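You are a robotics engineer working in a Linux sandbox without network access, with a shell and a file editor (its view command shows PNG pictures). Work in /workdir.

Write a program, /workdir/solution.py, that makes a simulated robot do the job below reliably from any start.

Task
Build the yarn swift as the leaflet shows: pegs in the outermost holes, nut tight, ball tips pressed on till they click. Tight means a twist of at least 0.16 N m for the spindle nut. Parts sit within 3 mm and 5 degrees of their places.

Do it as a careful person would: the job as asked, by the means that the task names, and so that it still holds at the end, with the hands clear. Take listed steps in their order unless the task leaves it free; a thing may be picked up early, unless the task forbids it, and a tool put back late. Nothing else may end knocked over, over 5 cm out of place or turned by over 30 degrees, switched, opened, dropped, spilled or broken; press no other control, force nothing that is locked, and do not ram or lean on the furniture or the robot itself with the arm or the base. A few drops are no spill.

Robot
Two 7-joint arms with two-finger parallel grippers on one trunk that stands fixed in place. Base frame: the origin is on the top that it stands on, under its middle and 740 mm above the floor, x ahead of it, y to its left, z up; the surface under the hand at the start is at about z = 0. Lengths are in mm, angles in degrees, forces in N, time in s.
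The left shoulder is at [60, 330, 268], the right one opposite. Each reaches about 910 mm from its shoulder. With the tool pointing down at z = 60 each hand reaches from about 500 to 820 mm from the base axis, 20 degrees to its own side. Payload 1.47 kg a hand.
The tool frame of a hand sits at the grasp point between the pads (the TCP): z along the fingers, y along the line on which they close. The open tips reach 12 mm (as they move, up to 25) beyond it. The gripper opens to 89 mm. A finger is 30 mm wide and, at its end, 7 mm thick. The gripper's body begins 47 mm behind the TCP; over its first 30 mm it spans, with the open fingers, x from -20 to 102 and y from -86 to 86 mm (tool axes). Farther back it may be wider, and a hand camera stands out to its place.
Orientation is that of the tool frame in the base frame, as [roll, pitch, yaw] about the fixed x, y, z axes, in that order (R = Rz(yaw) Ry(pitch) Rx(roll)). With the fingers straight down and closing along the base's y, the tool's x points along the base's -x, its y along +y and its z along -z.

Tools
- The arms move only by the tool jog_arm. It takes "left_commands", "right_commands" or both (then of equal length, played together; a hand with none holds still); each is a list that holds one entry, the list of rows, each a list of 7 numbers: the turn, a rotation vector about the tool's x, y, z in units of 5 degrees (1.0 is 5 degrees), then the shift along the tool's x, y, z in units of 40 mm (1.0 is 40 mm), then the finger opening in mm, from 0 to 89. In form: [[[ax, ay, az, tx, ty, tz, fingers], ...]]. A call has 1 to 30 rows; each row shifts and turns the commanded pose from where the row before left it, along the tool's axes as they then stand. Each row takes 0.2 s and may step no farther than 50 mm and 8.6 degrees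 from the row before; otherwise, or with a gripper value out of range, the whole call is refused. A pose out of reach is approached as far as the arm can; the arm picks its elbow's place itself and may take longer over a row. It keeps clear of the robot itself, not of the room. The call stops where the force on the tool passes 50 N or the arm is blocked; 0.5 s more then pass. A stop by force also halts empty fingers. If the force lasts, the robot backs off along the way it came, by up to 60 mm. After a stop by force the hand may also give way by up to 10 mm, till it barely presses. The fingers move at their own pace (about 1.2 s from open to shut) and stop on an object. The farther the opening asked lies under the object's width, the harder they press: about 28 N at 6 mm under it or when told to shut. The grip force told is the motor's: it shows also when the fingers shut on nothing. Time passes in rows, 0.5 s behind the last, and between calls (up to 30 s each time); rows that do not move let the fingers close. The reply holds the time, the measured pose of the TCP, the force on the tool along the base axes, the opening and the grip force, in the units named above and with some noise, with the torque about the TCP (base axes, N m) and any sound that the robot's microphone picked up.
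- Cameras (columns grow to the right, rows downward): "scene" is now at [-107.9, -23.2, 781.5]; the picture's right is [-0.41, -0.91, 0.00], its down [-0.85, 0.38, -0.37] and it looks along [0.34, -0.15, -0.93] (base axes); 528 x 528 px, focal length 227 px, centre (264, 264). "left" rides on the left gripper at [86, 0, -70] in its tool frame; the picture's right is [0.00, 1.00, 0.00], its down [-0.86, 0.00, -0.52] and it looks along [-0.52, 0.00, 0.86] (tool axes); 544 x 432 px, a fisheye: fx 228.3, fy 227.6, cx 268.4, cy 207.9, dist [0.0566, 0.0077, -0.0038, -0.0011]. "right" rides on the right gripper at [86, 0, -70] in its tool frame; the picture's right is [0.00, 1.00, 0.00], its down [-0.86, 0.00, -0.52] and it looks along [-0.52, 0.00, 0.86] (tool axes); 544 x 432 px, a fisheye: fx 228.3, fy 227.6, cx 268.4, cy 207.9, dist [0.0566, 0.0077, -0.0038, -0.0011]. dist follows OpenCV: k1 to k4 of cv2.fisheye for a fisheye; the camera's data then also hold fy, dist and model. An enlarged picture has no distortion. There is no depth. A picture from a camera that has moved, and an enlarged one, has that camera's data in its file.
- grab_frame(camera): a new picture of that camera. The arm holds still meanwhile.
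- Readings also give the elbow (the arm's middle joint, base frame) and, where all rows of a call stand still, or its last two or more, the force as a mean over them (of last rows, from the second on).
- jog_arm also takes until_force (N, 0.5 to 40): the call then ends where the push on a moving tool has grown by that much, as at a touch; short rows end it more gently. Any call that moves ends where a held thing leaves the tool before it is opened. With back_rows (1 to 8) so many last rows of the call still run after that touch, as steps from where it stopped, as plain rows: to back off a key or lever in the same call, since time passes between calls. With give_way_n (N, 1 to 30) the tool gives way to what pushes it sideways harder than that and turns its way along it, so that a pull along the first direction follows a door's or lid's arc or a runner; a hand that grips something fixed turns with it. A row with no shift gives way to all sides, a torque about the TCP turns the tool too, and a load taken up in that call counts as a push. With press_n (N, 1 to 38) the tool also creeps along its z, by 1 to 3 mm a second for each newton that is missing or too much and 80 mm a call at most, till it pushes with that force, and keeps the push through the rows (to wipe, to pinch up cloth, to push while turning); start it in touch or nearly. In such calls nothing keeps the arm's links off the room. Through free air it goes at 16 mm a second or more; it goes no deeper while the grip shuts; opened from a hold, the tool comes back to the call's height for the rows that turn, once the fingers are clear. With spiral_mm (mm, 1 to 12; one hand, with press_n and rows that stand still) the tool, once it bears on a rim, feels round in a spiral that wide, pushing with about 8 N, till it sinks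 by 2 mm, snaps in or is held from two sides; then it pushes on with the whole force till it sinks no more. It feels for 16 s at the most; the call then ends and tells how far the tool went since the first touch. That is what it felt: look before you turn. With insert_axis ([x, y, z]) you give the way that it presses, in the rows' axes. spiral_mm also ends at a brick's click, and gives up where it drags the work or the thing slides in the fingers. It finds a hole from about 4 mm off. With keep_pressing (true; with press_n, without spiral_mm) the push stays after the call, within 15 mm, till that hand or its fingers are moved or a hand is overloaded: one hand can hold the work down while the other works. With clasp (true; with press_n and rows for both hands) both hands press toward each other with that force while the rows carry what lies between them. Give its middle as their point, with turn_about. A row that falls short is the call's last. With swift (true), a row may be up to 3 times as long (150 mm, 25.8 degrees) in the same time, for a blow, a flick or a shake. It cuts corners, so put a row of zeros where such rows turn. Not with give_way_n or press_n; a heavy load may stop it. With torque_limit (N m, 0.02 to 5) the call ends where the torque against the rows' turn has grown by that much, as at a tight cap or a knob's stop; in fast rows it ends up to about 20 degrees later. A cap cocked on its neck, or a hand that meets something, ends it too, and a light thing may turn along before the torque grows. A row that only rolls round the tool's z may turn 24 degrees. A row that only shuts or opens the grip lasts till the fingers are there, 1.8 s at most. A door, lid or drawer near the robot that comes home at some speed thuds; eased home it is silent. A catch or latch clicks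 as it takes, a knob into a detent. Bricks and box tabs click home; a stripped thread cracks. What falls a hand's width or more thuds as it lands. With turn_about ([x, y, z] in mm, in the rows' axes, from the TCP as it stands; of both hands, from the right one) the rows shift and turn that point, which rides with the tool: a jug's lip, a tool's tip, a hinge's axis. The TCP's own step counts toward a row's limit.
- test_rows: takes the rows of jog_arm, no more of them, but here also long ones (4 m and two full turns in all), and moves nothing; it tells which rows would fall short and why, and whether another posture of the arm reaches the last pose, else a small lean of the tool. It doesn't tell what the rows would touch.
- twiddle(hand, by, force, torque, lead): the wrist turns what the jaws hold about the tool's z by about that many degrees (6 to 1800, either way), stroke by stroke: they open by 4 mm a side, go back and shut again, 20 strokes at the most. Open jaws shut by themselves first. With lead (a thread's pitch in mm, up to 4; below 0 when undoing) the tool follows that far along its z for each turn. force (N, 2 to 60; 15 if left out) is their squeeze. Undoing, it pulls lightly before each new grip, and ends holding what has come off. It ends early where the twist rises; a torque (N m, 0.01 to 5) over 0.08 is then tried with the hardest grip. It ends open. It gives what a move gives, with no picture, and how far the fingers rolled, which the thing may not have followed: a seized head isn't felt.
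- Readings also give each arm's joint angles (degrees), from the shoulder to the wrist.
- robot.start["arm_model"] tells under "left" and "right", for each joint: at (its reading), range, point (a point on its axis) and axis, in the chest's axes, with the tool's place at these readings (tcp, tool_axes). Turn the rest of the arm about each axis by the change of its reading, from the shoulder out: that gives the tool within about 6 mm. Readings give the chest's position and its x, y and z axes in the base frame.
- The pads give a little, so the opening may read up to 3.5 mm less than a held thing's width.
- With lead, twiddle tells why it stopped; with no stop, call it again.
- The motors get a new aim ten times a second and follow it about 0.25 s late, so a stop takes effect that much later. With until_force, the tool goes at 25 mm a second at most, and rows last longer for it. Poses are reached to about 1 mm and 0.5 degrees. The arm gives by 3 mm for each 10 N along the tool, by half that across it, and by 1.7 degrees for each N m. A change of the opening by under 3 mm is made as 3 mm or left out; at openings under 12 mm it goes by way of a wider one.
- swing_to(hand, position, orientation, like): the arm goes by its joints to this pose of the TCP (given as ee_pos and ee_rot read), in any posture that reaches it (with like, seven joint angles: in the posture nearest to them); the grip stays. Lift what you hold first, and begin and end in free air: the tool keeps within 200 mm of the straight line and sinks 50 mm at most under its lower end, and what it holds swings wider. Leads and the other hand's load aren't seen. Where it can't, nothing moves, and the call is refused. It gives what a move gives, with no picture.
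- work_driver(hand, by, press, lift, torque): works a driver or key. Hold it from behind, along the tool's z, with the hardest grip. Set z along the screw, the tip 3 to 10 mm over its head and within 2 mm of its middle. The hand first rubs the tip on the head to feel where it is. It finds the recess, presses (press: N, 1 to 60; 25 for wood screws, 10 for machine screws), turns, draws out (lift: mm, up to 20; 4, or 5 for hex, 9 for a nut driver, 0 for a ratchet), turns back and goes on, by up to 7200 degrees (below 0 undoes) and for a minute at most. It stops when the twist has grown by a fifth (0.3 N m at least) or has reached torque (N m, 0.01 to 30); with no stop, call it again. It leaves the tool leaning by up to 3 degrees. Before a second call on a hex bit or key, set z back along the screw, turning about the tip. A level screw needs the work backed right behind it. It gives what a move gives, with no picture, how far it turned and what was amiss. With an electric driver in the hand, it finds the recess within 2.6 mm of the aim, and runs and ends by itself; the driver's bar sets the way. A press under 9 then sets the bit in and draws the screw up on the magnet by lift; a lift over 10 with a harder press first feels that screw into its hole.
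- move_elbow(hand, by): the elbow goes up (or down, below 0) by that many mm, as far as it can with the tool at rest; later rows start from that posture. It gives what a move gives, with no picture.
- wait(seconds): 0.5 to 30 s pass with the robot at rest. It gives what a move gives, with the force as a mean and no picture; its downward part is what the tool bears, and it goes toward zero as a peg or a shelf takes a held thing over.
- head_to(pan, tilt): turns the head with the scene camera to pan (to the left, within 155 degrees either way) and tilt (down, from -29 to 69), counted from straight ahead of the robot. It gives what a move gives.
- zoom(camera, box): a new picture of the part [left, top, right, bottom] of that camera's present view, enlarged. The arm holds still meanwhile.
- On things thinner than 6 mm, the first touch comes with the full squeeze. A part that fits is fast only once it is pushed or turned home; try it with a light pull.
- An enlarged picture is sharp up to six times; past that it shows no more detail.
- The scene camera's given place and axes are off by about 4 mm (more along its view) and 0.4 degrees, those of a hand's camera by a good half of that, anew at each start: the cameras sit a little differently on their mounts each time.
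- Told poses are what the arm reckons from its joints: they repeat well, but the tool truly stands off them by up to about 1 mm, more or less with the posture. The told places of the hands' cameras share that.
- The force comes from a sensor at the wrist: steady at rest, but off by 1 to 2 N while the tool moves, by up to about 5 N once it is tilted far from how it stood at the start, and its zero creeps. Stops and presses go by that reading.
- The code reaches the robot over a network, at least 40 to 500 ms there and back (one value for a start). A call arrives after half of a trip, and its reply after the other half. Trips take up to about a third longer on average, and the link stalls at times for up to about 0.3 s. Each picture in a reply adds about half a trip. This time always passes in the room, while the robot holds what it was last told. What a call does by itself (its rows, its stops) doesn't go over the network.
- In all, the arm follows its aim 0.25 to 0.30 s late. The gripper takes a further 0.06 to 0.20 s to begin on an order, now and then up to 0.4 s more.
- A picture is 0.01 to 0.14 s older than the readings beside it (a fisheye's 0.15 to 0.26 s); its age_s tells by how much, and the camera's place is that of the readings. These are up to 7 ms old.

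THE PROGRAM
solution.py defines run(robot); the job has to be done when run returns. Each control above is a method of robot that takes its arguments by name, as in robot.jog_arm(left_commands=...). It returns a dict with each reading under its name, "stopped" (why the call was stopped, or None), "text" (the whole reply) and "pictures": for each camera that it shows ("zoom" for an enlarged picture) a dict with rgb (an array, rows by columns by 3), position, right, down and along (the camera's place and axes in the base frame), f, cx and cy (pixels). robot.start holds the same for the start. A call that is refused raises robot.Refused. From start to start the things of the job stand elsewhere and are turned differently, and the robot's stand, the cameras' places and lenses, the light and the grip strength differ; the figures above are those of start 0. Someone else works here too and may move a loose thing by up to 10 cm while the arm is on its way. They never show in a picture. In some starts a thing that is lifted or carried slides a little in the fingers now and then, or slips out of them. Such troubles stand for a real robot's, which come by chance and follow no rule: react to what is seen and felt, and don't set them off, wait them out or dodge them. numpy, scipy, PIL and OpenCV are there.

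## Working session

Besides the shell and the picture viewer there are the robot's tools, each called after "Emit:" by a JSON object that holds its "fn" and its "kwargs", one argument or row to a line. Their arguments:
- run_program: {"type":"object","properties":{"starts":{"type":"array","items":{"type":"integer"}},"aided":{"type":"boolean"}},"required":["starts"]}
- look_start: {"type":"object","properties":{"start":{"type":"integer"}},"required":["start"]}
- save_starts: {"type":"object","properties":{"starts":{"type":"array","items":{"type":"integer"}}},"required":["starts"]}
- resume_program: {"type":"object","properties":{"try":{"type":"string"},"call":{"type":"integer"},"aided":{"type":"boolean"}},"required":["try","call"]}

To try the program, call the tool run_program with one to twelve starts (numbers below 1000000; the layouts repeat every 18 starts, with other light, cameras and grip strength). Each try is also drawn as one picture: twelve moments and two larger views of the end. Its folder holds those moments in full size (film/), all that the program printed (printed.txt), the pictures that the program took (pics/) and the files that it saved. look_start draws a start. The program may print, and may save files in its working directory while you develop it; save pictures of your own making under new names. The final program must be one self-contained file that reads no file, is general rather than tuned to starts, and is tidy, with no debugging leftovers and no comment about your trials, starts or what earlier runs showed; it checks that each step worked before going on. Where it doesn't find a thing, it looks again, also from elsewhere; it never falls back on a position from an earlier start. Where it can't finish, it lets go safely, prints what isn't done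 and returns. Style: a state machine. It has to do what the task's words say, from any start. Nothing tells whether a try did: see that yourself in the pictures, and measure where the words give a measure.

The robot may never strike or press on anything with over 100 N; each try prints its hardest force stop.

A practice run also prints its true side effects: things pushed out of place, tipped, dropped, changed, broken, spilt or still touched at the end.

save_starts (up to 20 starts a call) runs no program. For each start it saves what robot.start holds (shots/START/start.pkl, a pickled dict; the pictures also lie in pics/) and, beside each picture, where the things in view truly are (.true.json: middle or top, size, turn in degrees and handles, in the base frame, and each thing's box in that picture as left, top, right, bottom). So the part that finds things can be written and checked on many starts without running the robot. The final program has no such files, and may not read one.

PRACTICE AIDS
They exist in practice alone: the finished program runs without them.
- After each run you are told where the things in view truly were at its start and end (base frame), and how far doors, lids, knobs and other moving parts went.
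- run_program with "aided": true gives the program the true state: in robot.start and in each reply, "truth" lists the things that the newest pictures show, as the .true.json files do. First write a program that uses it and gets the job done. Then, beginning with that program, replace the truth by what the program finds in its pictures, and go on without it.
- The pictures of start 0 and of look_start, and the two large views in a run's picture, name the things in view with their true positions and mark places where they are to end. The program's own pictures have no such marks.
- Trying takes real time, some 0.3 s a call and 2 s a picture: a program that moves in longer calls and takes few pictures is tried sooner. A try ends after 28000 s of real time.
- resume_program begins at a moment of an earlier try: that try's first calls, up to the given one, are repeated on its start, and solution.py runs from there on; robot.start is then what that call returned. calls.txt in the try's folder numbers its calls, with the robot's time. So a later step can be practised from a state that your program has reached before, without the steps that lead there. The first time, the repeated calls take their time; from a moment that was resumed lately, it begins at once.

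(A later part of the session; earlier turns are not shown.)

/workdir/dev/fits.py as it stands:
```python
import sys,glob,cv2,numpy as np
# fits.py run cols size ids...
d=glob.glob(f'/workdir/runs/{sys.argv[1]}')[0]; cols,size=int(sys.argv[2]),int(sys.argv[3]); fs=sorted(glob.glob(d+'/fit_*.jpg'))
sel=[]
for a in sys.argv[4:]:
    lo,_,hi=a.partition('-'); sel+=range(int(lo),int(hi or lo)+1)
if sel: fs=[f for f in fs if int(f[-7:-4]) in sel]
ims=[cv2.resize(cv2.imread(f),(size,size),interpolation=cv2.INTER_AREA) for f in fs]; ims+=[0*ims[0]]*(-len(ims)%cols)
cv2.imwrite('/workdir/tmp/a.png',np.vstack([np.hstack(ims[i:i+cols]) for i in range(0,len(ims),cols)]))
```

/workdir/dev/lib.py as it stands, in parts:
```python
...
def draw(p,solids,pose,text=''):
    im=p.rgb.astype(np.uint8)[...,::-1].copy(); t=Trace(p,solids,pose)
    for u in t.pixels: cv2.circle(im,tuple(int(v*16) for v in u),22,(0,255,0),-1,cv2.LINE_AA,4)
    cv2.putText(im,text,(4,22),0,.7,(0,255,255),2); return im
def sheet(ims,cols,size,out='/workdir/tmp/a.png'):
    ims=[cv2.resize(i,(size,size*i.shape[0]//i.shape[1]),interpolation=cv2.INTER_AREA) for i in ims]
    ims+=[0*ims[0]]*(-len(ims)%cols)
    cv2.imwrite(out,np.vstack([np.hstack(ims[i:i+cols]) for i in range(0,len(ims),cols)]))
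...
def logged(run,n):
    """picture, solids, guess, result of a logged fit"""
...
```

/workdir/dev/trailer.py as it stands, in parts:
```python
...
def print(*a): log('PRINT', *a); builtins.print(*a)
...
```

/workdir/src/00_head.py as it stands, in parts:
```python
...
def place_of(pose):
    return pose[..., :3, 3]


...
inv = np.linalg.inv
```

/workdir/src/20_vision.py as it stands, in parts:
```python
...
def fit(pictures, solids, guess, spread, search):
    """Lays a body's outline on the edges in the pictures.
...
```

```bash
cd /workdir && cat src/50_plan.py src/60_job.py
```

```text
# ---------------------------------------------------------------- planning

HOVER, FINGER_PLAY = 70., 14.
ARM_LEVEL = 70.
QUARTERS = (0, 90, 180, 270)

# A step of the leaflet: the part, the step whose part carries it, and its place on that part.
Step = namedtuple('Step', 'name on place')
STEPS = [
    Step('base', None, np.eye(4)),
    Step('foot', 0, upright((0, 0, 0), 90)),
    Step('spacer', 0, frame((0, 0, 22))),
    Step('washer', 0, frame((0, 0, 62))),
    Step('lower arm', 0, frame((0, 0, ARM_LEVEL))),
    Step('upper arm', 4, upright((0, 0, 0), 90)),
    Step('washer', 0, frame((0, 0, ARM_LEVEL + 18))),
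    Step('nut', 0, frame((0, 0, ARM_LEVEL + 26))),
    *(Step('peg', arm, upright(flat(yaw) * PEG_RADIUS + UP * 18, yaw)) for arm in (4, 5) for yaw in (0, 180)),
    *(Step('ball', peg, frame((0, 0, 91.3))) for peg in range(8, 12)),
]

# How a part is taken: the width between the fingers, the height of the hold, how low the tips
# may go, and the choices of lean, of the place along a bar and of the camera's heading.
Grip = namedtuple('Grip', 'width height floor leans offsets headings', defaults=((0,), (0,)))
GRIPS = {
    'base': Grip(8.2, 78, 58, (0, 15, 28), (0,), range(0, 180, 15)),
    'foot': Grip(40, 12, 2.5, (0, 12), (68,)),
    'lower arm': Grip(34, 10, 2, (0, 12, -12), (44, 70), (180, 0)),
    'upper arm': Grip(34, 10, 2, (0, 12, -12), (44, 70), (180, 0)),
    'spacer': Grip(38, 34, 27, (0, 12, -12)),
    'washer': Grip(32, 4, 1, (0, 7, -7)),
    'nut': Grip(28.5, 7, 2, (0,)),
    'peg': Grip(14, 62, 45, (0, 15, -15, 30)),
    'ball': Grip(27.8, 10, 1.5, (0, 12, -12)),
}

# hold is the tool's pose in the part's frame; pick and put are the tool's poses in the room.
Move = namedtuple('Move', 'score hand hold pick put')


def holds_of(name):
    """Tool poses in a part's frame, each with its drawback."""
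    grip, found = GRIPS[name], []
    for lean, offset, heading in product(grip.leans, grip.offsets, grip.headings):
        a = math.radians(lean)
        beyond = (grip.height - grip.floor - 15 * abs(math.sin(a))) / math.cos(a)
        pose = downward((offset, 0, grip.height), heading, lean) @ frame((0, 0, beyond - tip_reach(grip.width)))
        found.append((pose, abs(lean) * 12 / max(*grip.leans, 1) + offset / 3 - grip.offsets[0] / 3))
    return found


def turns_of(name):
    return upright((0, 0, 0), np.arange(0., 360, 180 if KINDS[name].length else 15))


def rise_over(name, target):
    """How far over its place a part is brought, so that the camera sees that place."""
    if name in ('peg', 'ball') or target[2, 3] < 1 and name != 'foot':
        return 50.
    return SPINDLE_TOP - target[2, 3] + (30 if KINDS[name].length else 62 if name == 'spacer' else 42)


def ease(room, hand, poses, rise, obstacles, opening):
    """How well a hand can work at each pose and above it: a score and the joint angles."""
    q, ok = hand.chain.inverse(np.concatenate([poses, raised(poses, rise)]))
    gap = np.full(len(q), -1.)
    if ok.any():
        gap[ok] = room.clearance(hand, q[ok], obstacles, gripper_balls(opening))
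    gap = gap.reshape(2, -1).min(0)
    q = q[:len(poses)]
    score = np.minimum(gap, 20) - np.maximum(abs(q[:, 6]) - 60, 0) / 20 - np.maximum(abs(q[:, 3] - 104) - 64, 0) / 2
    return np.where(gap > 2, score, -np.inf), q


def moves_for(room, hand, part, target):
    """Ways for one hand to bring a part to a target pose, the best first."""
    obstacles = room.obstacles(hand, without=[part])
    opening, turns = GRIPS[part.name].width + FINGER_PLAY, turns_of(part.name)
    below = [p for p in room.parts if p.fitted and norm(place_of(p.pose)[:2] - place_of(target)[:2]) < 10]
    beside = room.obstacles(hand, without=[part] + below)
    found = []
    for hold, drawback in holds_of(part.name):
        picks, puts = part.pose @ turns @ hold, target @ turns @ hold
        pick_scores, pick_q = ease(room, hand, picks, HOVER, obstacles, opening)
        if pick_scores.max() == -np.inf:
            continue
        put_scores, put_q = ease(room, hand, puts, rise_over(part.name, target), beside, opening)
        scores = pick_scores[:, None] + put_scores - abs(pick_q[:, None, 6] - put_q[:, 6]) / 40 - drawback
        for i, j in zip(*np.unravel_index(np.argsort(-scores, None)[:4], scores.shape)):
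            if scores[i, j] > -np.inf:
                found.append(Move(scores[i, j], hand, hold, picks[i], puts[j]))
    return sorted(found, key=lambda move: -move.score)


def can_carry(room, part, move, target):
    """Whether a free way leads from where a part is lifted to where it is lowered."""
    ends = np.stack([raised(move.pick, HOVER), raised(move.put, rise_over(part.name, target))])
    q = move.hand.chain.inverse(ends)[0]
    balls = np.vstack([gripper_balls(GRIPS[part.name].width), placed(inv(move.hold), part_balls(part.name))])
    obstacles = room.obstacles(move.hand, without=[part])
    return (room.clearance(move.hand, q, obstacles, balls).min() > 1
            and room.route(move.hand, q[0], q[1], obstacles, balls) is not None)


def best_move(room, hand, parts, target):
    """The best way for a hand to bring one of the parts to the target: the part and the move."""
    options = [(part, move) for part in parts for move in moves_for(room, hand, part, target)]
    options.sort(key=lambda option: -option[1].score)
    return next((option for option in options[:8] if can_carry(room, *option, target)), None)


def rank_sites(room, hand):
    """Poses for the base foot around where it lies, by the room that they leave the swift and the hand."""
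    base, = room.named('base')
    grid = np.stack(np.meshgrid(np.arange(-100., 241, 10), np.arange(-200., 201, 10), np.arange(-85., 86, 5)), -1).reshape(-1, 3)
    sites = upright(place_of(base.pose) + grid * [1, 1, 0], yaw_of(base.pose) + grid[:, 2])
    fixed = room.walls() + MAST + room.columns()
    lying = fixed + [o for p in room.parts if p is not base for o in obstacles_of(p.name, p.pose)]
    standing = fixed + [o for p in room.named('leaflet', 'rack') for o in obstacles_of(p.name, p.pose)]
    standing += [post(*place_of(p.pose)[:2], 60 if p.kind.length else 30, 0, 200)
                 for p in room.named('lower arm', 'upper arm', 'washer', 'nut', 'peg', 'ball')]

    def cross(radii, z, radius):
        return np.array([(*(flat(yaw) * r)[:2], z, radius) for yaw in QUARTERS for r in radii])

    ends = placed(sites, cross([PEG_RADIUS], 0, 0))[..., :2]
    spans = norm(ends - hand.chain.shoulder[:2])
    score = np.minimum.reduce([norm(place_of(sites)[:, :2] - hand.chain.shoulder[:2]) - 195,
                               spans.min(1) - 130, 620 - spans.max(1), ends[..., 0].min(1) - 60,
                               ends[..., 1].min(1) - room.table_sides[0], room.table_sides[1] - ends[..., 1].max(1)])
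    for obstacles, balls in ((lying, cross(range(30, 140, 26), 11, 22)),
                             (standing, np.vstack([cross(range(80, 210, 25), 78, 19), cross([PEG_RADIUS], 170, 25)]))):
        open_ = score > 0
        score[open_] = np.minimum(score[open_], gaps(obstacles, placed(sites[open_], balls)))
    score = np.minimum(score, 45) - norm(grid[:, :2]) / 60 - abs(grid[:, 2]) / 40 - 999 * (score < 5)
    while score.max() > -100:
        best = score.argmax()
        yield sites[best], score[best]
        score[norm((grid - grid[best]) * [1, 1, 2]) < 35] = -999


# ---------------------------------------------------------------- the job

TABLE_LENGTH = 1400.
SURVEY_BOX = [130, 0, 410, 245]
VIEWS = ((310, (260, 710, 1160)), (250, (170, 520, 870, 1220)), (380, (330, 620, 910, 1200)))
ARM_END = [Block(-60, 20, 34, -18, 0), Bore(0, 0, 5.15)]
SEEN = .45


class Job:
    """The state machine. Each state is a method that returns the next one."""

    def __init__(self, robot):
        readings = {key: value for key, value in robot.start.items() if key != 'pictures'}
        self.hands = [Hand(robot, name, readings) for name in ('left', 'right')]
        self.room = Room(self.hands)
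        self.room.table_sides = table_sides([Picture(robot.start['pictures']['scene'])])
        self.built = []
        self.worker = self.site = self.part = self.move = self.target = None
        self.parked, self.surveys, self.troubles = set(), 0, 0

    @property
    def step(self):
        return STEPS[len(self.built)]

    @property
    def hand(self):
        return self.move.hand

    # -- helpers

    def park(self, hand):
        if hand.name in self.parked:
            return
        foot = hand.chain.shoulder * [1, 1, 0]
        for azimuth in np.sign(foot[1]) * np.array([60, 30, 0]):
            pose = downward(foot + flat(azimuth) * 250 + UP * 560, azimuth)
            if self.room.clearance(hand, hand.chain.inverse(pose)[0], self.room.walls(), gripper_balls(89))[0] > 25:
                break
        self.room.travel(hand, pose)
        self.parked.add(hand.name)

    def send(self, hand, pose):
        """Brings a hand to a pose, with the other one out of the way."""
        for other in self.hands:
            if other is not hand:
                self.park(other)
        self.parked.discard(hand.name)
        self.room.travel(hand, pose)

    def measure(self, hand, part):
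        """Measures a part that lies under the hand. A bar may turn out to be its twin."""
        kind = part.kind
        middle = place_of(part.pose) + UP * (50 if part.name == 'base' else kind.top / 2)
        picture = hand.look(middle, 70 if kind.length else max(kind.width, kind.top * .8) / 2 + 18)

        def fitted(name):
            return fit([picture], KINDS[name].solids + SPINDLE * (name == 'base'), part.pose,
                       (8, 8, 0, 0, 0, 3 * bool(kind.length)), (12, 12, 0))

        name = part.name
        if kind.length:
            notched, plain = KIT[kind.patch]
            name = notched if shows(picture, [Notch(kind.width, kind.top)], fitted(notched).pose) > .5 else plain
        found = fitted(name)
        if found.support < SEEN:
            raise Trouble(f'the {part.name} is not where it was seen')
        if name != part.name:
            self.room.named(name)[0].name, part.name = part.name, name
        part.pose = found.pose

    def measure_load(self, hand):
        """Measures how the hand holds its part."""
        kind, pose = hand.load.kind, hand.pose @ hand.load_pose
        picture = hand.look(place_of(pose) + UP * min(kind.top / 2, 15), 45 if kind.length else kind.width / 2 + 22)
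        found = fit([picture], kind.solids, pose, (3, .4, 1.5, .3, 2, .3 * bool(kind.length)), (5, 0, 3))
        if abs(place_of(inv(pose) @ found.pose)[2]) < 1.6 and norm(turn_between(pose, found.pose)) < (1 if kind.length else 2.5):
            found = fit([picture], kind.solids, pose, (3, .4, 0, 0, 0, 0), (5, 0, 0))
        if found.support < SEEN:
            raise Trouble(f'the {hand.load.name} is not in the fingers as it was taken')
        hand.load_pose = inv(hand.pose) @ found.pose

    def measure_seat(self, hand):
        """Measures the spindle, hole or stud that the present part goes onto."""
        step, carrier = self.step, self.built[self.step.on]
        if step.name == 'peg':
            pose, solids, height = carrier.pose @ step.place, ARM_END, 0
        elif step.name == 'ball':
            pose, solids, height = carrier.pose, KINDS['peg'].solids[1:], PEG_TOP - 5
        else:
            pose, solids, height = self.built[0].pose, SPINDLE, SPINDLE_TOP - 4
        found = fit([hand.look(place_of(pose) + UP * height, 24)], solids, pose,
                    (5, 5, 0, 0, 0, 2 * (step.name == 'peg')), (9, 9, 0))
        if found.support < SEEN:
            raise Trouble(f'the place for the {step.name} is not where it was')
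        shift = (place_of(found.pose) - place_of(pose)) * [1, 1, 0]
        if step.name == 'peg':
            carrier.pose = upright(place_of(carrier.pose), yaw_of(carrier.pose) + heading_of(
                place_of(found.pose) - place_of(carrier.pose)) - yaw_of(pose))
            return shifted(pose, shift)
        for part in [carrier] if step.name == 'ball' else self.built:
            part.pose = shifted(part.pose, shift)
        return carrier.pose @ step.place

    # -- states

    def survey(self):
        right, pictures = self.room.table_sides[0], []
        x, ys = VIEWS[self.surveys % len(VIEWS)]
        self.surveys += 1
        for y in right + np.array(ys):
            hand = min(self.hands, key=lambda h: abs(h.chain.shoulder[1] - y))
            self.send(hand, downward((x, y, 430), 0))
            pictures.append(hand.zoom(SURVEY_BOX))
        right = min(right, table_sides(pictures)[0])
        self.room.table_sides = right, right + TABLE_LENGTH
        self.room.take_stock(pictures, self.built)
        return self.choose if self.built else self.plan_site

    def plan_site(self):
        base, = self.room.named('base')
        self.worker = min(self.hands, key=lambda h: norm(h.chain.shoulder - place_of(base.pose)))
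        for hand in self.hands:
            if hand is not self.worker:
                self.park(hand)
        self.site = next(rank_sites(self.room, self.worker))[0]
        return self.choose

    def choose(self):
        step = self.step
        self.target = self.site if step.on is None else self.built[step.on].pose @ step.place
        found = best_move(self.room, self.worker, [p for p in self.room.named(step.name) if not p.fitted], self.target)
        if found is None:
            raise Trouble(f'the {step.name} cannot be brought to its place')
        self.part, self.move = found
        return self.approach

    def approach(self):
        hand, part = self.hand, self.part
        self.send(hand, raised(self.move.pick, HOVER))
        hand.set_fingers(GRIPS[part.name].width + FINGER_PLAY)
        name, before = part.name, part.pose
        self.measure(hand, part)
        if part.name != name:
            return self.plan_site if name == 'base' else self.choose
        self.move = self.move._replace(pick=part.pose @ inv(before) @ self.move.pick)
        return self.pick

    def pick(self):
        hand, part, pick = self.hand, self.part, self.move.pick
        hand.move(raised(pick, 45))
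        hand.move(raised(pick, 10), 6, until_force=8)
        hand.home_in(raised(pick, 4), .6)
        hand.move(shifted(hand.aim, -UP * (hand.pose[2, 3] - pick[2, 3])), 2)
        hand.set_fingers(0)
        if abs(hand.width + 1.5 - GRIPS[part.name].width) > 3.5:
            raise Trouble(f'the fingers did not close on the {part.name}')
        hand.load, hand.load_pose = part, inv(self.move.hold)
        along = dot(place_of(pick) - place_of(hand.pose), flat(yaw_of(pick)))
        hand.load_pose = frame(hand.pose[:3, :3].T @ (flat(yaw_of(pick)) * along + UP * (pick[2, 3] - hand.pose[2, 3]))) @ hand.load_pose
        hand.move(raised(hand.aim, 24), 4)
        hand.move(raised(hand.aim, HOVER - 24), 12)
        return self.bring

    def bring(self):
        hand, part = self.hand, self.part
        above = raised(self.move.put, rise_over(part.name, self.target))
        if part.name == 'base':
            self.send(hand, above)
            return self.set_down
        self.send(hand, above)
        self.measure_load(hand)
        if not part.kind.length:
            self.target = self.measure_seat(hand)
        return {'nut': self.screw_on, 'peg': self.plug_in, 'ball': self.press_on}.get(part.name, self.thread_on)

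    def seat_pose(self):
        """The tool's pose with the held part in its place."""
        turn = yaw_of(self.move.put @ inv(self.move.hold)) - yaw_of(self.target)
        if self.part.kind.length:
            turn = 180 * round(turn / 180)
        return self.target @ upright((0, 0, 0), turn) @ inv(self.hand.load_pose)

    def touch_down(self, goal, step=1., force=3.):
        """Lowers the hand till it touches. Tells how far over the goal that was, or None."""
        hand = self.hand
        stopped = hand.glide(raised(hand.aim, goal[2, 3] - 4 - hand.pose[2, 3]), step, until_force=force)
        return hand.pose[2, 3] - goal[2, 3] if stopped else None

    def enter(self, rim, depth):
        """Leads the held part in by depth from the tool pose at which it meets the rim."""
        hand = self.hand
        hand.home_in(raised(rim, 4))
        if self.touch_down(raised(rim, 4 - depth), 1., 8) is not None:
            hand.jog([hand.aim] * 2, press_n=8, spiral_mm=3, insert_axis=(-UP @ hand.aim[:3, :3]).tolist())
        if hand.pose[2, 3] > rim[2, 3] - depth + 2:
            raise Trouble(f'the {self.part.name} did not go in')

    def set_down(self):
        seat = self.seat_pose()
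        self.hand.move(raised(seat, 8), 8)
        self.touch_down(seat)
        return self.release

    def thread_on(self):
        hand, seat = self.hand, self.seat_pose()
        rim = raised(seat, SPINDLE_TOP - self.target[2, 3])
        if self.part.name in ('foot', 'upper arm'):
            rim = raised(rim, -self.part.kind.top / 2)
        self.enter(rim, 6)
        for _ in range(4):
            if hand.pose[2, 3] > seat[2, 3] + 8:
                self.touch_down(raised(seat, 9), 2.5, 6)
            over = self.touch_down(seat, 1.2, 4)
            if over is None or over < 2.5:
                break
        if over is None or abs(over) > 2.5:
            raise Trouble(f'the {self.part.name} did not go down to its place')
        return self.release

    def release(self):
        hand, part = self.hand, self.part
        part.pose = upright(place_of(self.target), yaw_of(hand.pose @ hand.load_pose))
        hand.set_fingers(GRIPS[part.name].width + 12)
        hand.load = None
        top = PEG_TOP + self.target[2, 3] if part.name == 'peg' else max(SPINDLE_TOP, self.target[2, 3] + 25)
        hand.move(raised(hand.aim, top + 50 - hand.pose[2, 3]), 15)
        part.fitted = True
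        self.built.append(part)
        return self.calibrate if part.name == 'base' else self.check

    def calibrate(self):
        hand, base = self.worker, self.built[0]
        hand.set_fingers(70)
        azimuth = heading_of(place_of(base.pose) - hand.chain.shoulder)
        tip, pictures = place_of(base.pose) + UP * SPINDLE_TOP, []
        for turn, back, height in ((-110, 0, 55), (0, 0, 55), (110, 0, 55), (70, 70, 45)):
            self.send(hand, downward(tip + UP * height - flat(azimuth + turn) * back, azimuth + turn))
            pictures.append(hand.look(tip - UP * 50, 50))
        hand.mount, base.pose = fit_mount(pictures, base.kind.solids + SPINDLE, base.pose)
        base.pose = upright(place_of(base.pose) * [1, 1, 0], yaw_of(base.pose))
        return self.choose

    def check(self):
        hand, part = self.hand, self.part
        kind = part.kind
        picture = hand.look(place_of(part.pose) + UP * (kind.top + SPINDLE_TOP - part.pose[2, 3]) / 2, 60 if kind.length else 40)
        found = fit([picture], kind.solids, part.pose, (1, 1, 2, 0, 0, 3 * bool(kind.length)), (2, 2, 3))
        if kind.length:
            part.pose = upright(place_of(part.pose), yaw_of(found.pose))
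        return self.choose

    def recover(self):
        for hand in self.hands:
            if hand.load and hand.width > 3:
                return None
            if hand.load:
                hand.load = None
                hand.set_fingers(60)
        return self.survey

    def screw_on(self):
        raise Trouble('todo')

    def plug_in(self):
        raise Trouble('todo')

    def press_on(self):
        raise Trouble('todo')

    def run(self, state):
        while state:
            try:
                state = state()
            except Trouble as trouble:
                print(trouble)
                self.troubles += 1
                state = self.recover if self.troubles < 3 else None


def run(robot):
    job = Job(robot)
    job.run(job.survey)
```

```bash
cd /workdir && tail -22 runs/017_start16/log.txt | cut -c1-700; python3 dev/fits.py 017_start16 4 420; cat dev/trailer.py dev/build.py dev/lib.py; cat tmp/e.py
```

```text
STATE pick call 130 built 4 lower arm
  131 238s jog_a r 1  [301.9  87.8  71.8] [180.   -0.2   0.7] F [-0.1 -0.1  0. ] T [ 2 -1  1] w 47.6 0.0
  132 240s jog_a r 6 {'until_force': 8} [301.4  87.5  36.3] [180.   -0.2   0.7] F [-0.2 -0.4  0.3] T [ 6 -1  1] w 47.6 0.0
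  133 241s jog_a r 1  [301.3  87.3  38.7] [180.   -0.2   0.7] F [ 0.  -0.4  0.2] T [7 1 1] w 47.6 0.1
  134 242s jog_a r 2  [301.7  87.4  30.4] [179.9  -0.2   0.7] F [ 0.  -0.3  0.2] T [5 1 1] w 47.6 0.0
  135 244s jog_a r 2  [301.5  87.6  27.2] [180.   -0.2   0.7] F [-0.2 -0.3  0.1] T [ 6 -2  1] w 47.6 0.1
  136 246s jog_a r 2  [301.4  87.4  27.3] [180.   -0.2   0.7] F [ 0.  -0.5  0.2] T [6 9 4] w 34.0 28.5
  137 248s jog_a r 6  [300.8  87.8  51.1] [-179.9    0.     0.7] F [ 0.  -0.4 -1.6] T [ 6 -7  0] w 34.0 27.6
  138 249s jog_a r 4  [300.8  87.6  97.1] [-179.8    0.     0.7] F [ 0.  -0.2 -1.2] T [ 5 -6  0] w 34.0 27.5
STATE bring call 138 built 4 lower arm
  139 251s swing r   [366.3 -14.4 380.4] [-180.    -0.1   35.3] F [ 0.  -0.2 -1.4] T [10 -5  0] w 34.0 27.9
  140 254s swing r   [ 296.8 -183.9  171.2] [180.   -0.1  70.1] F [-0.2 -0.3 -1.4] T [12 -3  1] w 34.0 27.4
  fit 8 measure_load sup 0.81 n 147 at [ 280.5 -227.7  142.6] d [-2.6  0.4 -1.2] [0.1 2.7 0. ]
STATE thread_on call 141 built 4 lower arm
  142 255s jog_a r 1  [ 297.2 -182.3  157.7] [-180.    -2.6   70. ] F [-0.7 -0.2 -1.8] T [ 11 -10   1] w 34.0 27.6
  143 256s jog_a r 2  [ 297.3 -182.   149.9] [179.9  -2.6  70. ] F [ 0.  -0.5 -1.5] T [16 -2  1] w 34.0 27.6
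  144 260s jog_a r 11 {'until_force': 8} [ 297.3 -182.   143.5] [-180.    -2.2   69.8] F [-0.2 -0.4 -1.5] T [14 -4  1] w 34.0 27.9 stopped in row 11 (rig
  145 266s jog_a r 2 {'press_n': 8, 'spiral_mm': 3, 'insert_axis': [-0.04729715352245916, -0.0009114327303150891, 0.9988804475807156]} [ 296.  -183.3   95. ] [-179.8    0.5   69.2] F [-0.2  0.  -1. ] T [ 9 -3  0] w 34.0 28.3 the right tool went since the first touch: [-1.7, -1.6, -48.6] stopped in row 2 (right hand): it sank and bears again, or is held from two sides; the commanded pose is now the measured one
  146 267s jog_a r 2 {'until_force': 4} [ 296.3 -183.2   97.1] [-179.8    0.4   69.2] F [-0.4  0.  -1.3] T [ 9 -7  1] w 34.0 27.6
TROUBLE the lower arm did not go down to its place
PRINT the lower arm did not go down to its place
STATE recover call 146 built 4 lower arm


# ======== development wrapper
import builtins, pickle, io, base64, zlib, time, traceback, os
np.set_printoptions(precision=1, suppress=True, linewidth=200)
_log = open('log.txt', 'w')
def log(*a): builtins.print(*a, file=_log, flush=True)
def print(*a): log('PRINT', *a); builtins.print(*a)
_G = globals(); _N = {'calls': 0, 'fits': 0, 'sheet': []}
class _Proxy:
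    def __init__(s, r): s._r = r; s.start = r.start; s.Refused = r.Refused
    def __getattr__(s, name):
        def f(**k):
            _N['calls'] += 1
            h = k.get('hand') or k.get('camera') or ('left' if 'left_commands' in k else 'right')
            try: o = getattr(s._r, name)(**k)
            except s.Refused as e: log(' ', _N['calls'], name, 'REFUSED', e); raise
            if name in ('zoom', 'grab_frame'): return o
            ex = {a: b for a, b in k.items() if 'commands' not in a and a not in ('hand', 'position', 'orientation', 'like')}
            g = lambda w: np.array(o[h + '_' + w])
            txt = [l for l in o['text'].split('\n') if l.strip() and not l.startswith(('left_', 'right_', 'chest', 'head pan', 'time_s', 'right joints', 'left joints'))]
            log(' ', _N['calls'], '%.0fs' % o['time_s'], name[:5], h[0], len(k[h + '_commands'][0]) if name == 'jog_arm' else '', ex or '', g('ee_pos'), g('ee_rot'), 'F', g('contact_force'), 'T', (g('ft_torque') * 100).round().astype(int), 'w', g('width'), g('finger_force'), *[t[:22] if 'changed by as much' in t else t for t in txt])
            return o
        return f
class _P(pickle.Pickler):
    def persistent_id(s, o):
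        if isinstance(o, _Proxy): return 'robot'
        if isinstance(o, type) and _G.get(o.__name__) is o: return o.__name__
class _U(pickle.Unpickler):
    def persistent_load(s, i): return s.robot if i == 'robot' else _G[i]
def _draw(p, solids, pose, text):
    im = p.rgb.astype(np.uint8)[..., ::-1].copy()
    for u in Trace(p, solids, pose).pixels: cv2.circle(im, tuple(int(v * 16) for v in u), 24, (0, 255, 0), -1, cv2.LINE_AA, 4)
    cv2.putText(im, text, (4, 28), 0, .9, (0, 255, 255), 2); return im
_fit = fit
def fit(pictures, solids, guess, spread, search, **k):
    r = _fit(pictures, solids, guess, spread, search, **k); _N['fits'] += 1
    who = traceback.extract_stack()[-2].name
    if who.startswith('<'): who = traceback.extract_stack()[-3].name
    log('  fit', _N['fits'], who, 'sup %.2f' % r.support, 'n', len(r.traces[0].points), 'at', place_of(r.pose), 'd', place_of(inv(guess) @ r.pose), turn_between(guess, r.pose))
    cv2.imwrite('fit_%03d.jpg' % _N['fits'], _draw(pictures[0], solids, r.pose, '%d %s %.2f' % (_N['fits'], who, r.support)))
    _FITS.append((_N['fits'], _N['calls'], [(p.told, p.pose, p.gripper) for p in pictures], guess, r.pose, spread, search, [(type(x).__name__, tuple(x)) for x in solids])); pickle.dump(_FITS, open('fits.pkl', 'wb'))
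    return r
_FITS = []
_shows = shows
def shows(*a):
    r = _shows(*a); log('  shows %.2f' % r); return r
_fit_mount = fit_mount
def fit_mount(*a):
    m, p = _fit_mount(*a); log('  mount', place_of(m), (turn_between(np.eye(4), m) * 10), 'body', place_of(p), yaw_of(p)); return m, p
def _wrap(name):
    f = getattr(Job, name)
    def g(self):
        if not _N.get('depth'):
            b = io.BytesIO(); _P(b).dump((self, name)); open('state_%04d.pkl' % _N['calls'], 'wb').write(b.getvalue())
        log('STATE', name, 'call', _N['calls'], 'built', len(self.built), self.part.name if self.part else '')
        try: return f(self)
        except Trouble as t: log('TROUBLE', t); raise
    g.__name__ = name; setattr(Job, name, g)
import inspect, re
for _n in _STATES: _wrap(_n)
_run = run
def run(robot):
    r = _Proxy(robot)
    try:
        if _RESUME:
            u = _U(io.BytesIO(zlib.decompress(base64.b64decode(_RESUME[1])))); u.robot = r; job, name = u.load(); _N['calls'] = _RESUME[0]
            if 'experiment' in _G: return experiment(job, name)
            if hasattr(job, 'run'): return job.run(getattr(job, name))
            state = getattr(job, name)
            while state: state = state()
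        else: _run(r)
    except Exception:
        log(traceback.format_exc()); builtins.print(traceback.format_exc()[-400:])
import sys,glob,re,base64,zlib
# build.py final | dev [rundir call [experiment.py]]
src=''.join(open(f).read() for f in sorted(glob.glob('/workdir/src/*.py')))
if sys.argv[1]!='final':
    states=re.findall(r'    def (\w+)\(self\):',src[src.index('# -- states'):])
    states=[s for s in states if s not in('seat_pose',)]
    res=None
    if len(sys.argv)>2:
        c=int(sys.argv[3]); res=(c,base64.b64encode(zlib.compress(open(glob.glob(f'/workdir/runs/{sys.argv[2]}*/state_{c:04d}.pkl')[0],'rb').read())).decode())
    src+=f'\n_STATES={states}\n_RESUME={res!r}\n'+open('/workdir/dev/trailer.py').read()
    if len(sys.argv)>4: src+=open(sys.argv[4]).read()
compile(src,'solution.py','exec'); open('/workdir/solution.py','w').write(src)
import glob, json, sys, time, pickle, os
for _f in sorted(glob.glob('/workdir/src/*.py')): exec(compile(open(_f).read(), _f, 'exec'))
np.set_printoptions(precision=2, suppress=True, linewidth=160)
def load(f):
    c=json.load(open(f[:-4]+'.json'))
    for k in ('position','right','down','along','dist'):
        if k in c: c[k]=np.array(c[k],float)
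    c['rgb']=cv2.imread(f)[...,::-1].copy(); return c
def pic(run,i,mount=np.eye(4)): return Picture(load(glob.glob(f'/workdir/runs/{run}*/pics/{i:03d}_*.png')[0]),mount)
def draw(p,solids,pose,text=''):
    im=p.rgb.astype(np.uint8)[...,::-1].copy(); t=Trace(p,solids,pose)
    for u in t.pixels: cv2.circle(im,tuple(int(v*16) for v in u),22,(0,255,0),-1,cv2.LINE_AA,4)
    cv2.putText(im,text,(4,22),0,.7,(0,255,255),2); return im
def sheet(ims,cols,size,out='/workdir/tmp/a.png'):
    ims=[cv2.resize(i,(size,size*i.shape[0]//i.shape[1]),interpolation=cv2.INTER_AREA) for i in ims]
    ims+=[0*ims[0]]*(-len(ims)%cols)
    cv2.imwrite(out,np.vstack([np.hstack(ims[i:i+cols]) for i in range(0,len(ims),cols)]))
class FakeRobot:
    class Refused(Exception): pass
    def __init__(s,st): s.start=pickle.load(open(f'/workdir/shots/{st}/start.pkl','rb'))
def fake_room(st):
    r=FakeRobot(st); rd={k:v for k,v in r.start.items() if k!='pictures'}
    hands=[Hand(r,n,rd) for n in('left','right')]; room=Room(hands)
    room.table_sides=pickle.load(open('/workdir/tmp/sides.pkl','rb'))[st]
    L=pickle.load(open('/workdir/tmp/layouts.pkl','rb'))[st]
    for k,v in L.items():
        v=sorted(v,key=lambda p:p[1,3]); names={'foot':['base','foot'],'arm':['lower arm','upper arm']}.get(k,[k]*4)
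        room.parts+=[Part(n,p) for n,p in zip(names,v)]
    room.parts+=[Part('peg',L['rack'][0]@frame((x,0,22))) for x in RACK_PLACES]
    return room
def topview(room,extra=(),text=''):
    im=np.full((300,620,3),255,np.uint8); y0=room.table_sides[1]+60
    def px(p): return (int((y0-p[1])*.4),int((650-p[0])*.4))
    def box(o,c):
        h=np.array(o.half,float)
        if h[0]==0: cv2.circle(im,px(place_of(o.pose)),int(o.radius*.4),c,1)
        else: cv2.polylines(im,[cv2.convexHull(np.array([px(carry(o.pose,h*[a,b,d])) for a in(-1,1) for b in(-1,1) for d in(-1,1)]))],True,c,1)
    for o in room.walls()+MAST+room.columns(): box(o,(0,0,0))
    for p in room.parts:
        for o in obstacles_of(p.name,p.pose): box(o,(0,0,200) if p.name=='ball' else (150,80,0))
    for n,p in extra:
        for o in obstacles_of(n,p): box(o,(0,160,0))
    cv2.putText(im,text,(4,18),0,.55,(0,0,0),1); return im
def state(run,call):
    G=globals()
    class U(pickle.Unpickler):
        def persistent_load(s,i): return None if i=='robot' else G[i]
    return U(open(glob.glob(f'/workdir/runs/{run}*/state_{call:04d}.pkl')[0],'rb')).load()[0]
def logged(run,n):
    """picture, solids, guess, result of a logged fit"""
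    d=glob.glob(f'/workdir/runs/{run}*')[0]
    rec=[r for r in pickle.load(open(d+'/fits.pkl','rb')) if r[0]==n][0]; told,pose,gr=rec[2][0]
    best=None
    for f in glob.glob(d+'/pics/*zoom.json'):
        c=json.load(open(f)); e=norm(np.array(c['position'])-place_of(told))+norm(np.array(c['along'])-told[:3,2])*50
        if e<.5:
            P=Picture(load(f[:-5]+'.png'),inv(told)@pose,gr); k=(abs(P.project(carry(rec[4],[0,0,np.mean([s[1][0] if s[0]=='Drum' else 10 for s in rec[7]])]))-272).max())
            if best is None or k<best[0]: best=(k,P)
    return best[1],[globals()[a](*b) for a,b in rec[7]],rec[3],rec[4]
from scipy.spatial import cKDTree
def dims(factory,views,free=None):
    """views: (picture, pose, free axes 'xyz')"""
    d=np.array(factory.__defaults__,float); d0=d.copy(); poses=[v[1] for v in views]
    for it in range(7):
        T=[]
        for k,(P,_,ax) in enumerate(views):
            r=fit([P],factory(*d),poses[k],[5*('x' in ax),5*('y' in ax),5*('z' in ax),0,0,0],(3*('x' in ax),3*('y' in ax),0) if it==0 else (0,0,0)); poses[k]=r.pose
            t=Trace(P,factory(*d),r.pose); t.snap(P.slopes(1.3),1.4 if it<3 else .6); T.append(t)
        def res(v):
            out=[]
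            for k,(P,_,ax) in enumerate(views):
                t=T[k]; X=poses[k]@frame(v[len(d)+3*k:][:3]*[a in ax for a in 'xyz']); eye=carry(inv(X),place_of(P.pose))
                pts,tg=(np.vstack(a) for a in zip(*(e for s in factory(*v[:len(d)]) for e in s.edges(eye))))
                _,j=cKDTree(pts).query(t.points); pts,tg=pts[j],tg[j]
                u=P.project(carry(X,pts)); n=unit((P.project(carry(X,pts+.1*tg))-u)[:,::-1]*[1,-1]); n*=np.sign(np.sum(n*t.normals,1))[:,None]
                out.append(t.weights*np.sum((u-t.edges)*n,1)/t.scale)
            return np.concatenate(out)
        v=np.r_[d,np.zeros(3*len(views))]; r=res(v); J=np.clip(np.stack([(res(v+1e-3*e)-r)/1e-3 for e in np.eye(len(v))],1),-4,4); w=1/(1+(r/.3)**2)
        v=v-np.linalg.solve(J.T@(w[:,None]*J)+.3*np.eye(len(v)),J.T@(w*r)); d=v[:len(d)]
        poses=[X@frame(v[len(d)+3*k:][:3]) for k,X in enumerate(poses)]
    print(factory.__name__,dict(zip(factory.__code__.co_varnames,d.round(2).tolist())))
    ims=[]
    for (P,G,ax),X in zip(views,poses):
        r=fit([P],factory(*d),X,[5,5,5,0,0,0],(0,0,0)); print('  ',place_of(X),place_of(inv(G)@X),'free',place_of(inv(X)@r.pose),'%.2f'%r.support); ims.append(draw(P,factory(*d),X))
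    return ims

def experiment(job, name):
    def screw_on(s):
        hand, seat = s.hand, s.seat_pose(); rim = raised(seat, SPINDLE_TOP - s.target[2, 3])
        hand.home_in(raised(rim, 4)); log('over', s.touch_down(raised(rim, -4), .6, 4), 'rim', place_of(rim))
        return s.plug_in
    Job.screw_on = screw_on; _wrap('screw_on'); Job.plug_in = lambda s: None; _wrap('plug_in')
    job.run(getattr(job, name))
```

View /workdir/tmp/a.png

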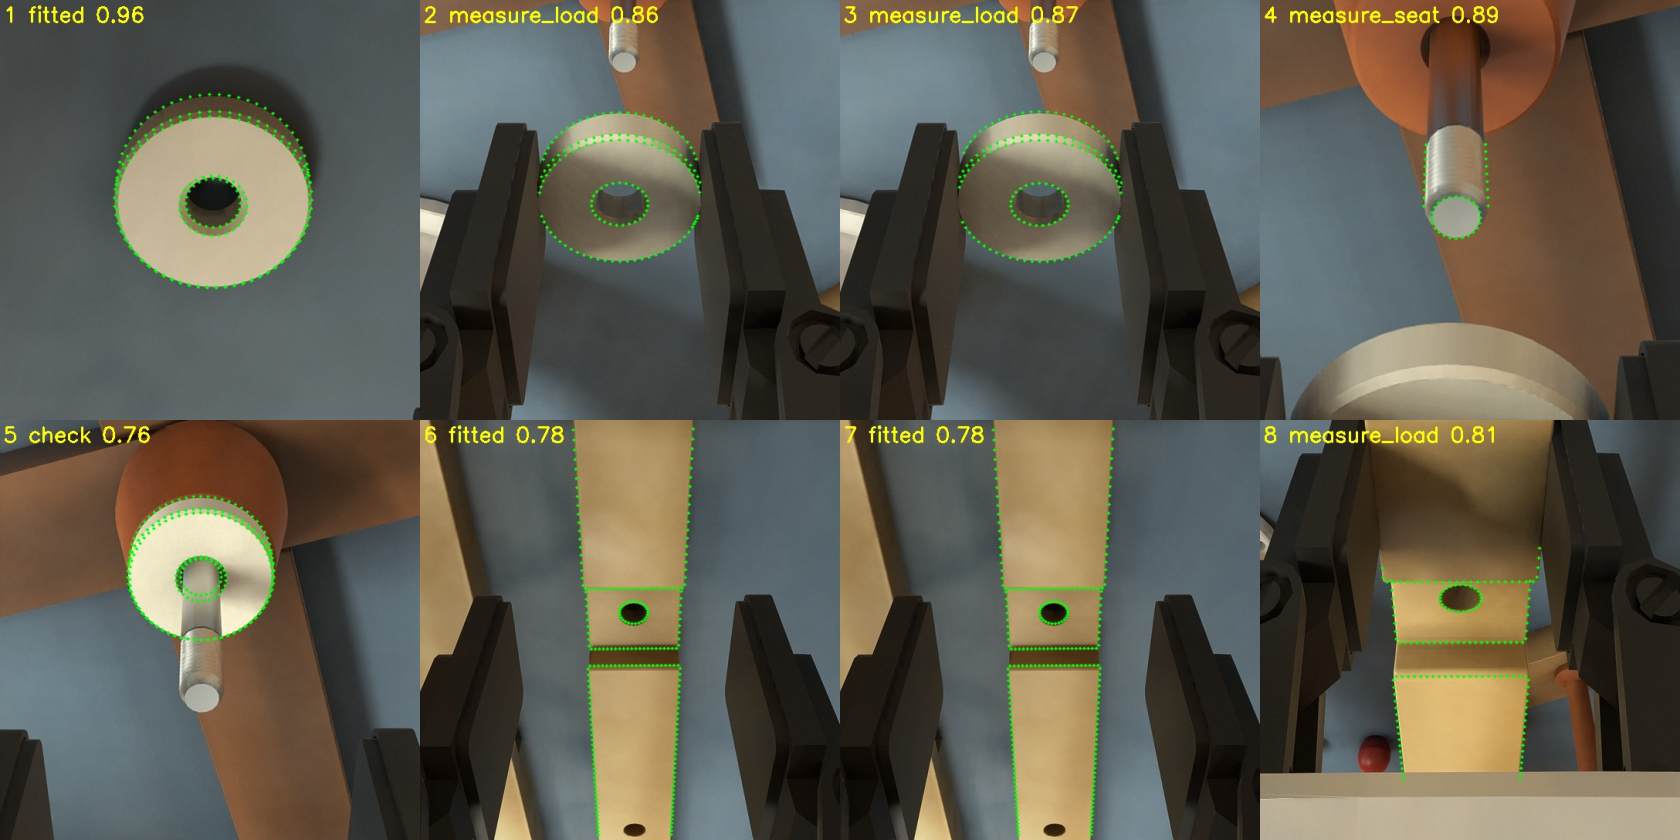

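View /workdir/runs/017_start16/film.png

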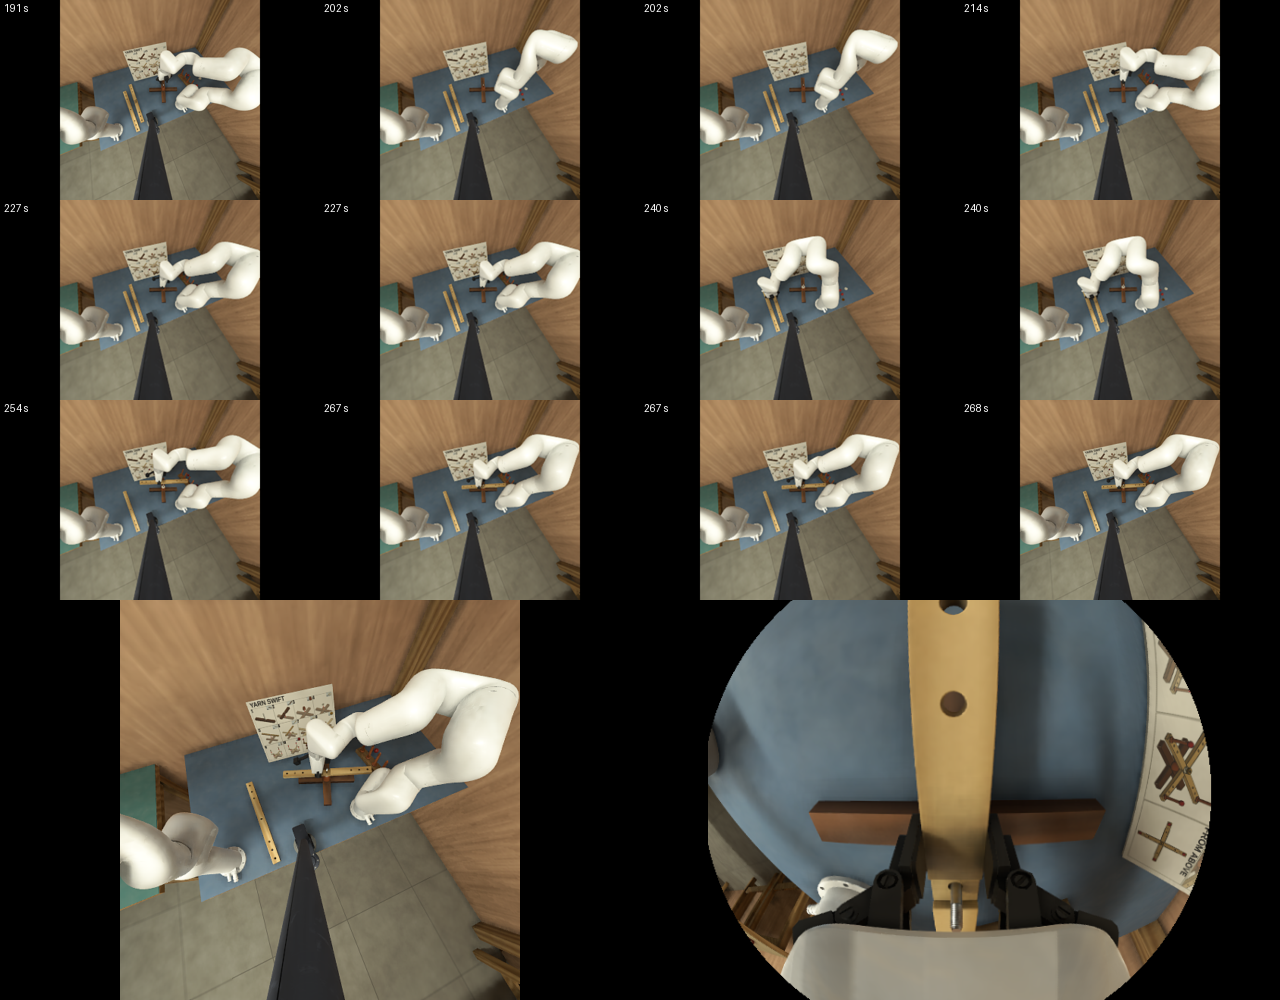

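```bash
cd /workdir && cat > tmp/b.py <<'E'
exec(open('/workdir/dev/lib.py').read())
ims=[]
for n in (6,8):
    P,S,G,R=logged('017',n)
    r=fit([P],S,G,(3,.4,0,0,0,0) if n==8 else (8,8,0,0,0,3),(5,0,0) if n==8 else (8,8,0)); print(r.support,place_of(inv(G)@r.pose))
    ims+= [P.rgb.astype(np.uint8)[...,::-1].copy(),draw(P,S,r.pose)]
sheet(ims,2,800)
E
python3 tmp/b.py
```

```text
0.7840958466163139 [ 1.39 -2.81  0.  ]
0.641986533434015 [-1.44  0.44  0.  ]
```

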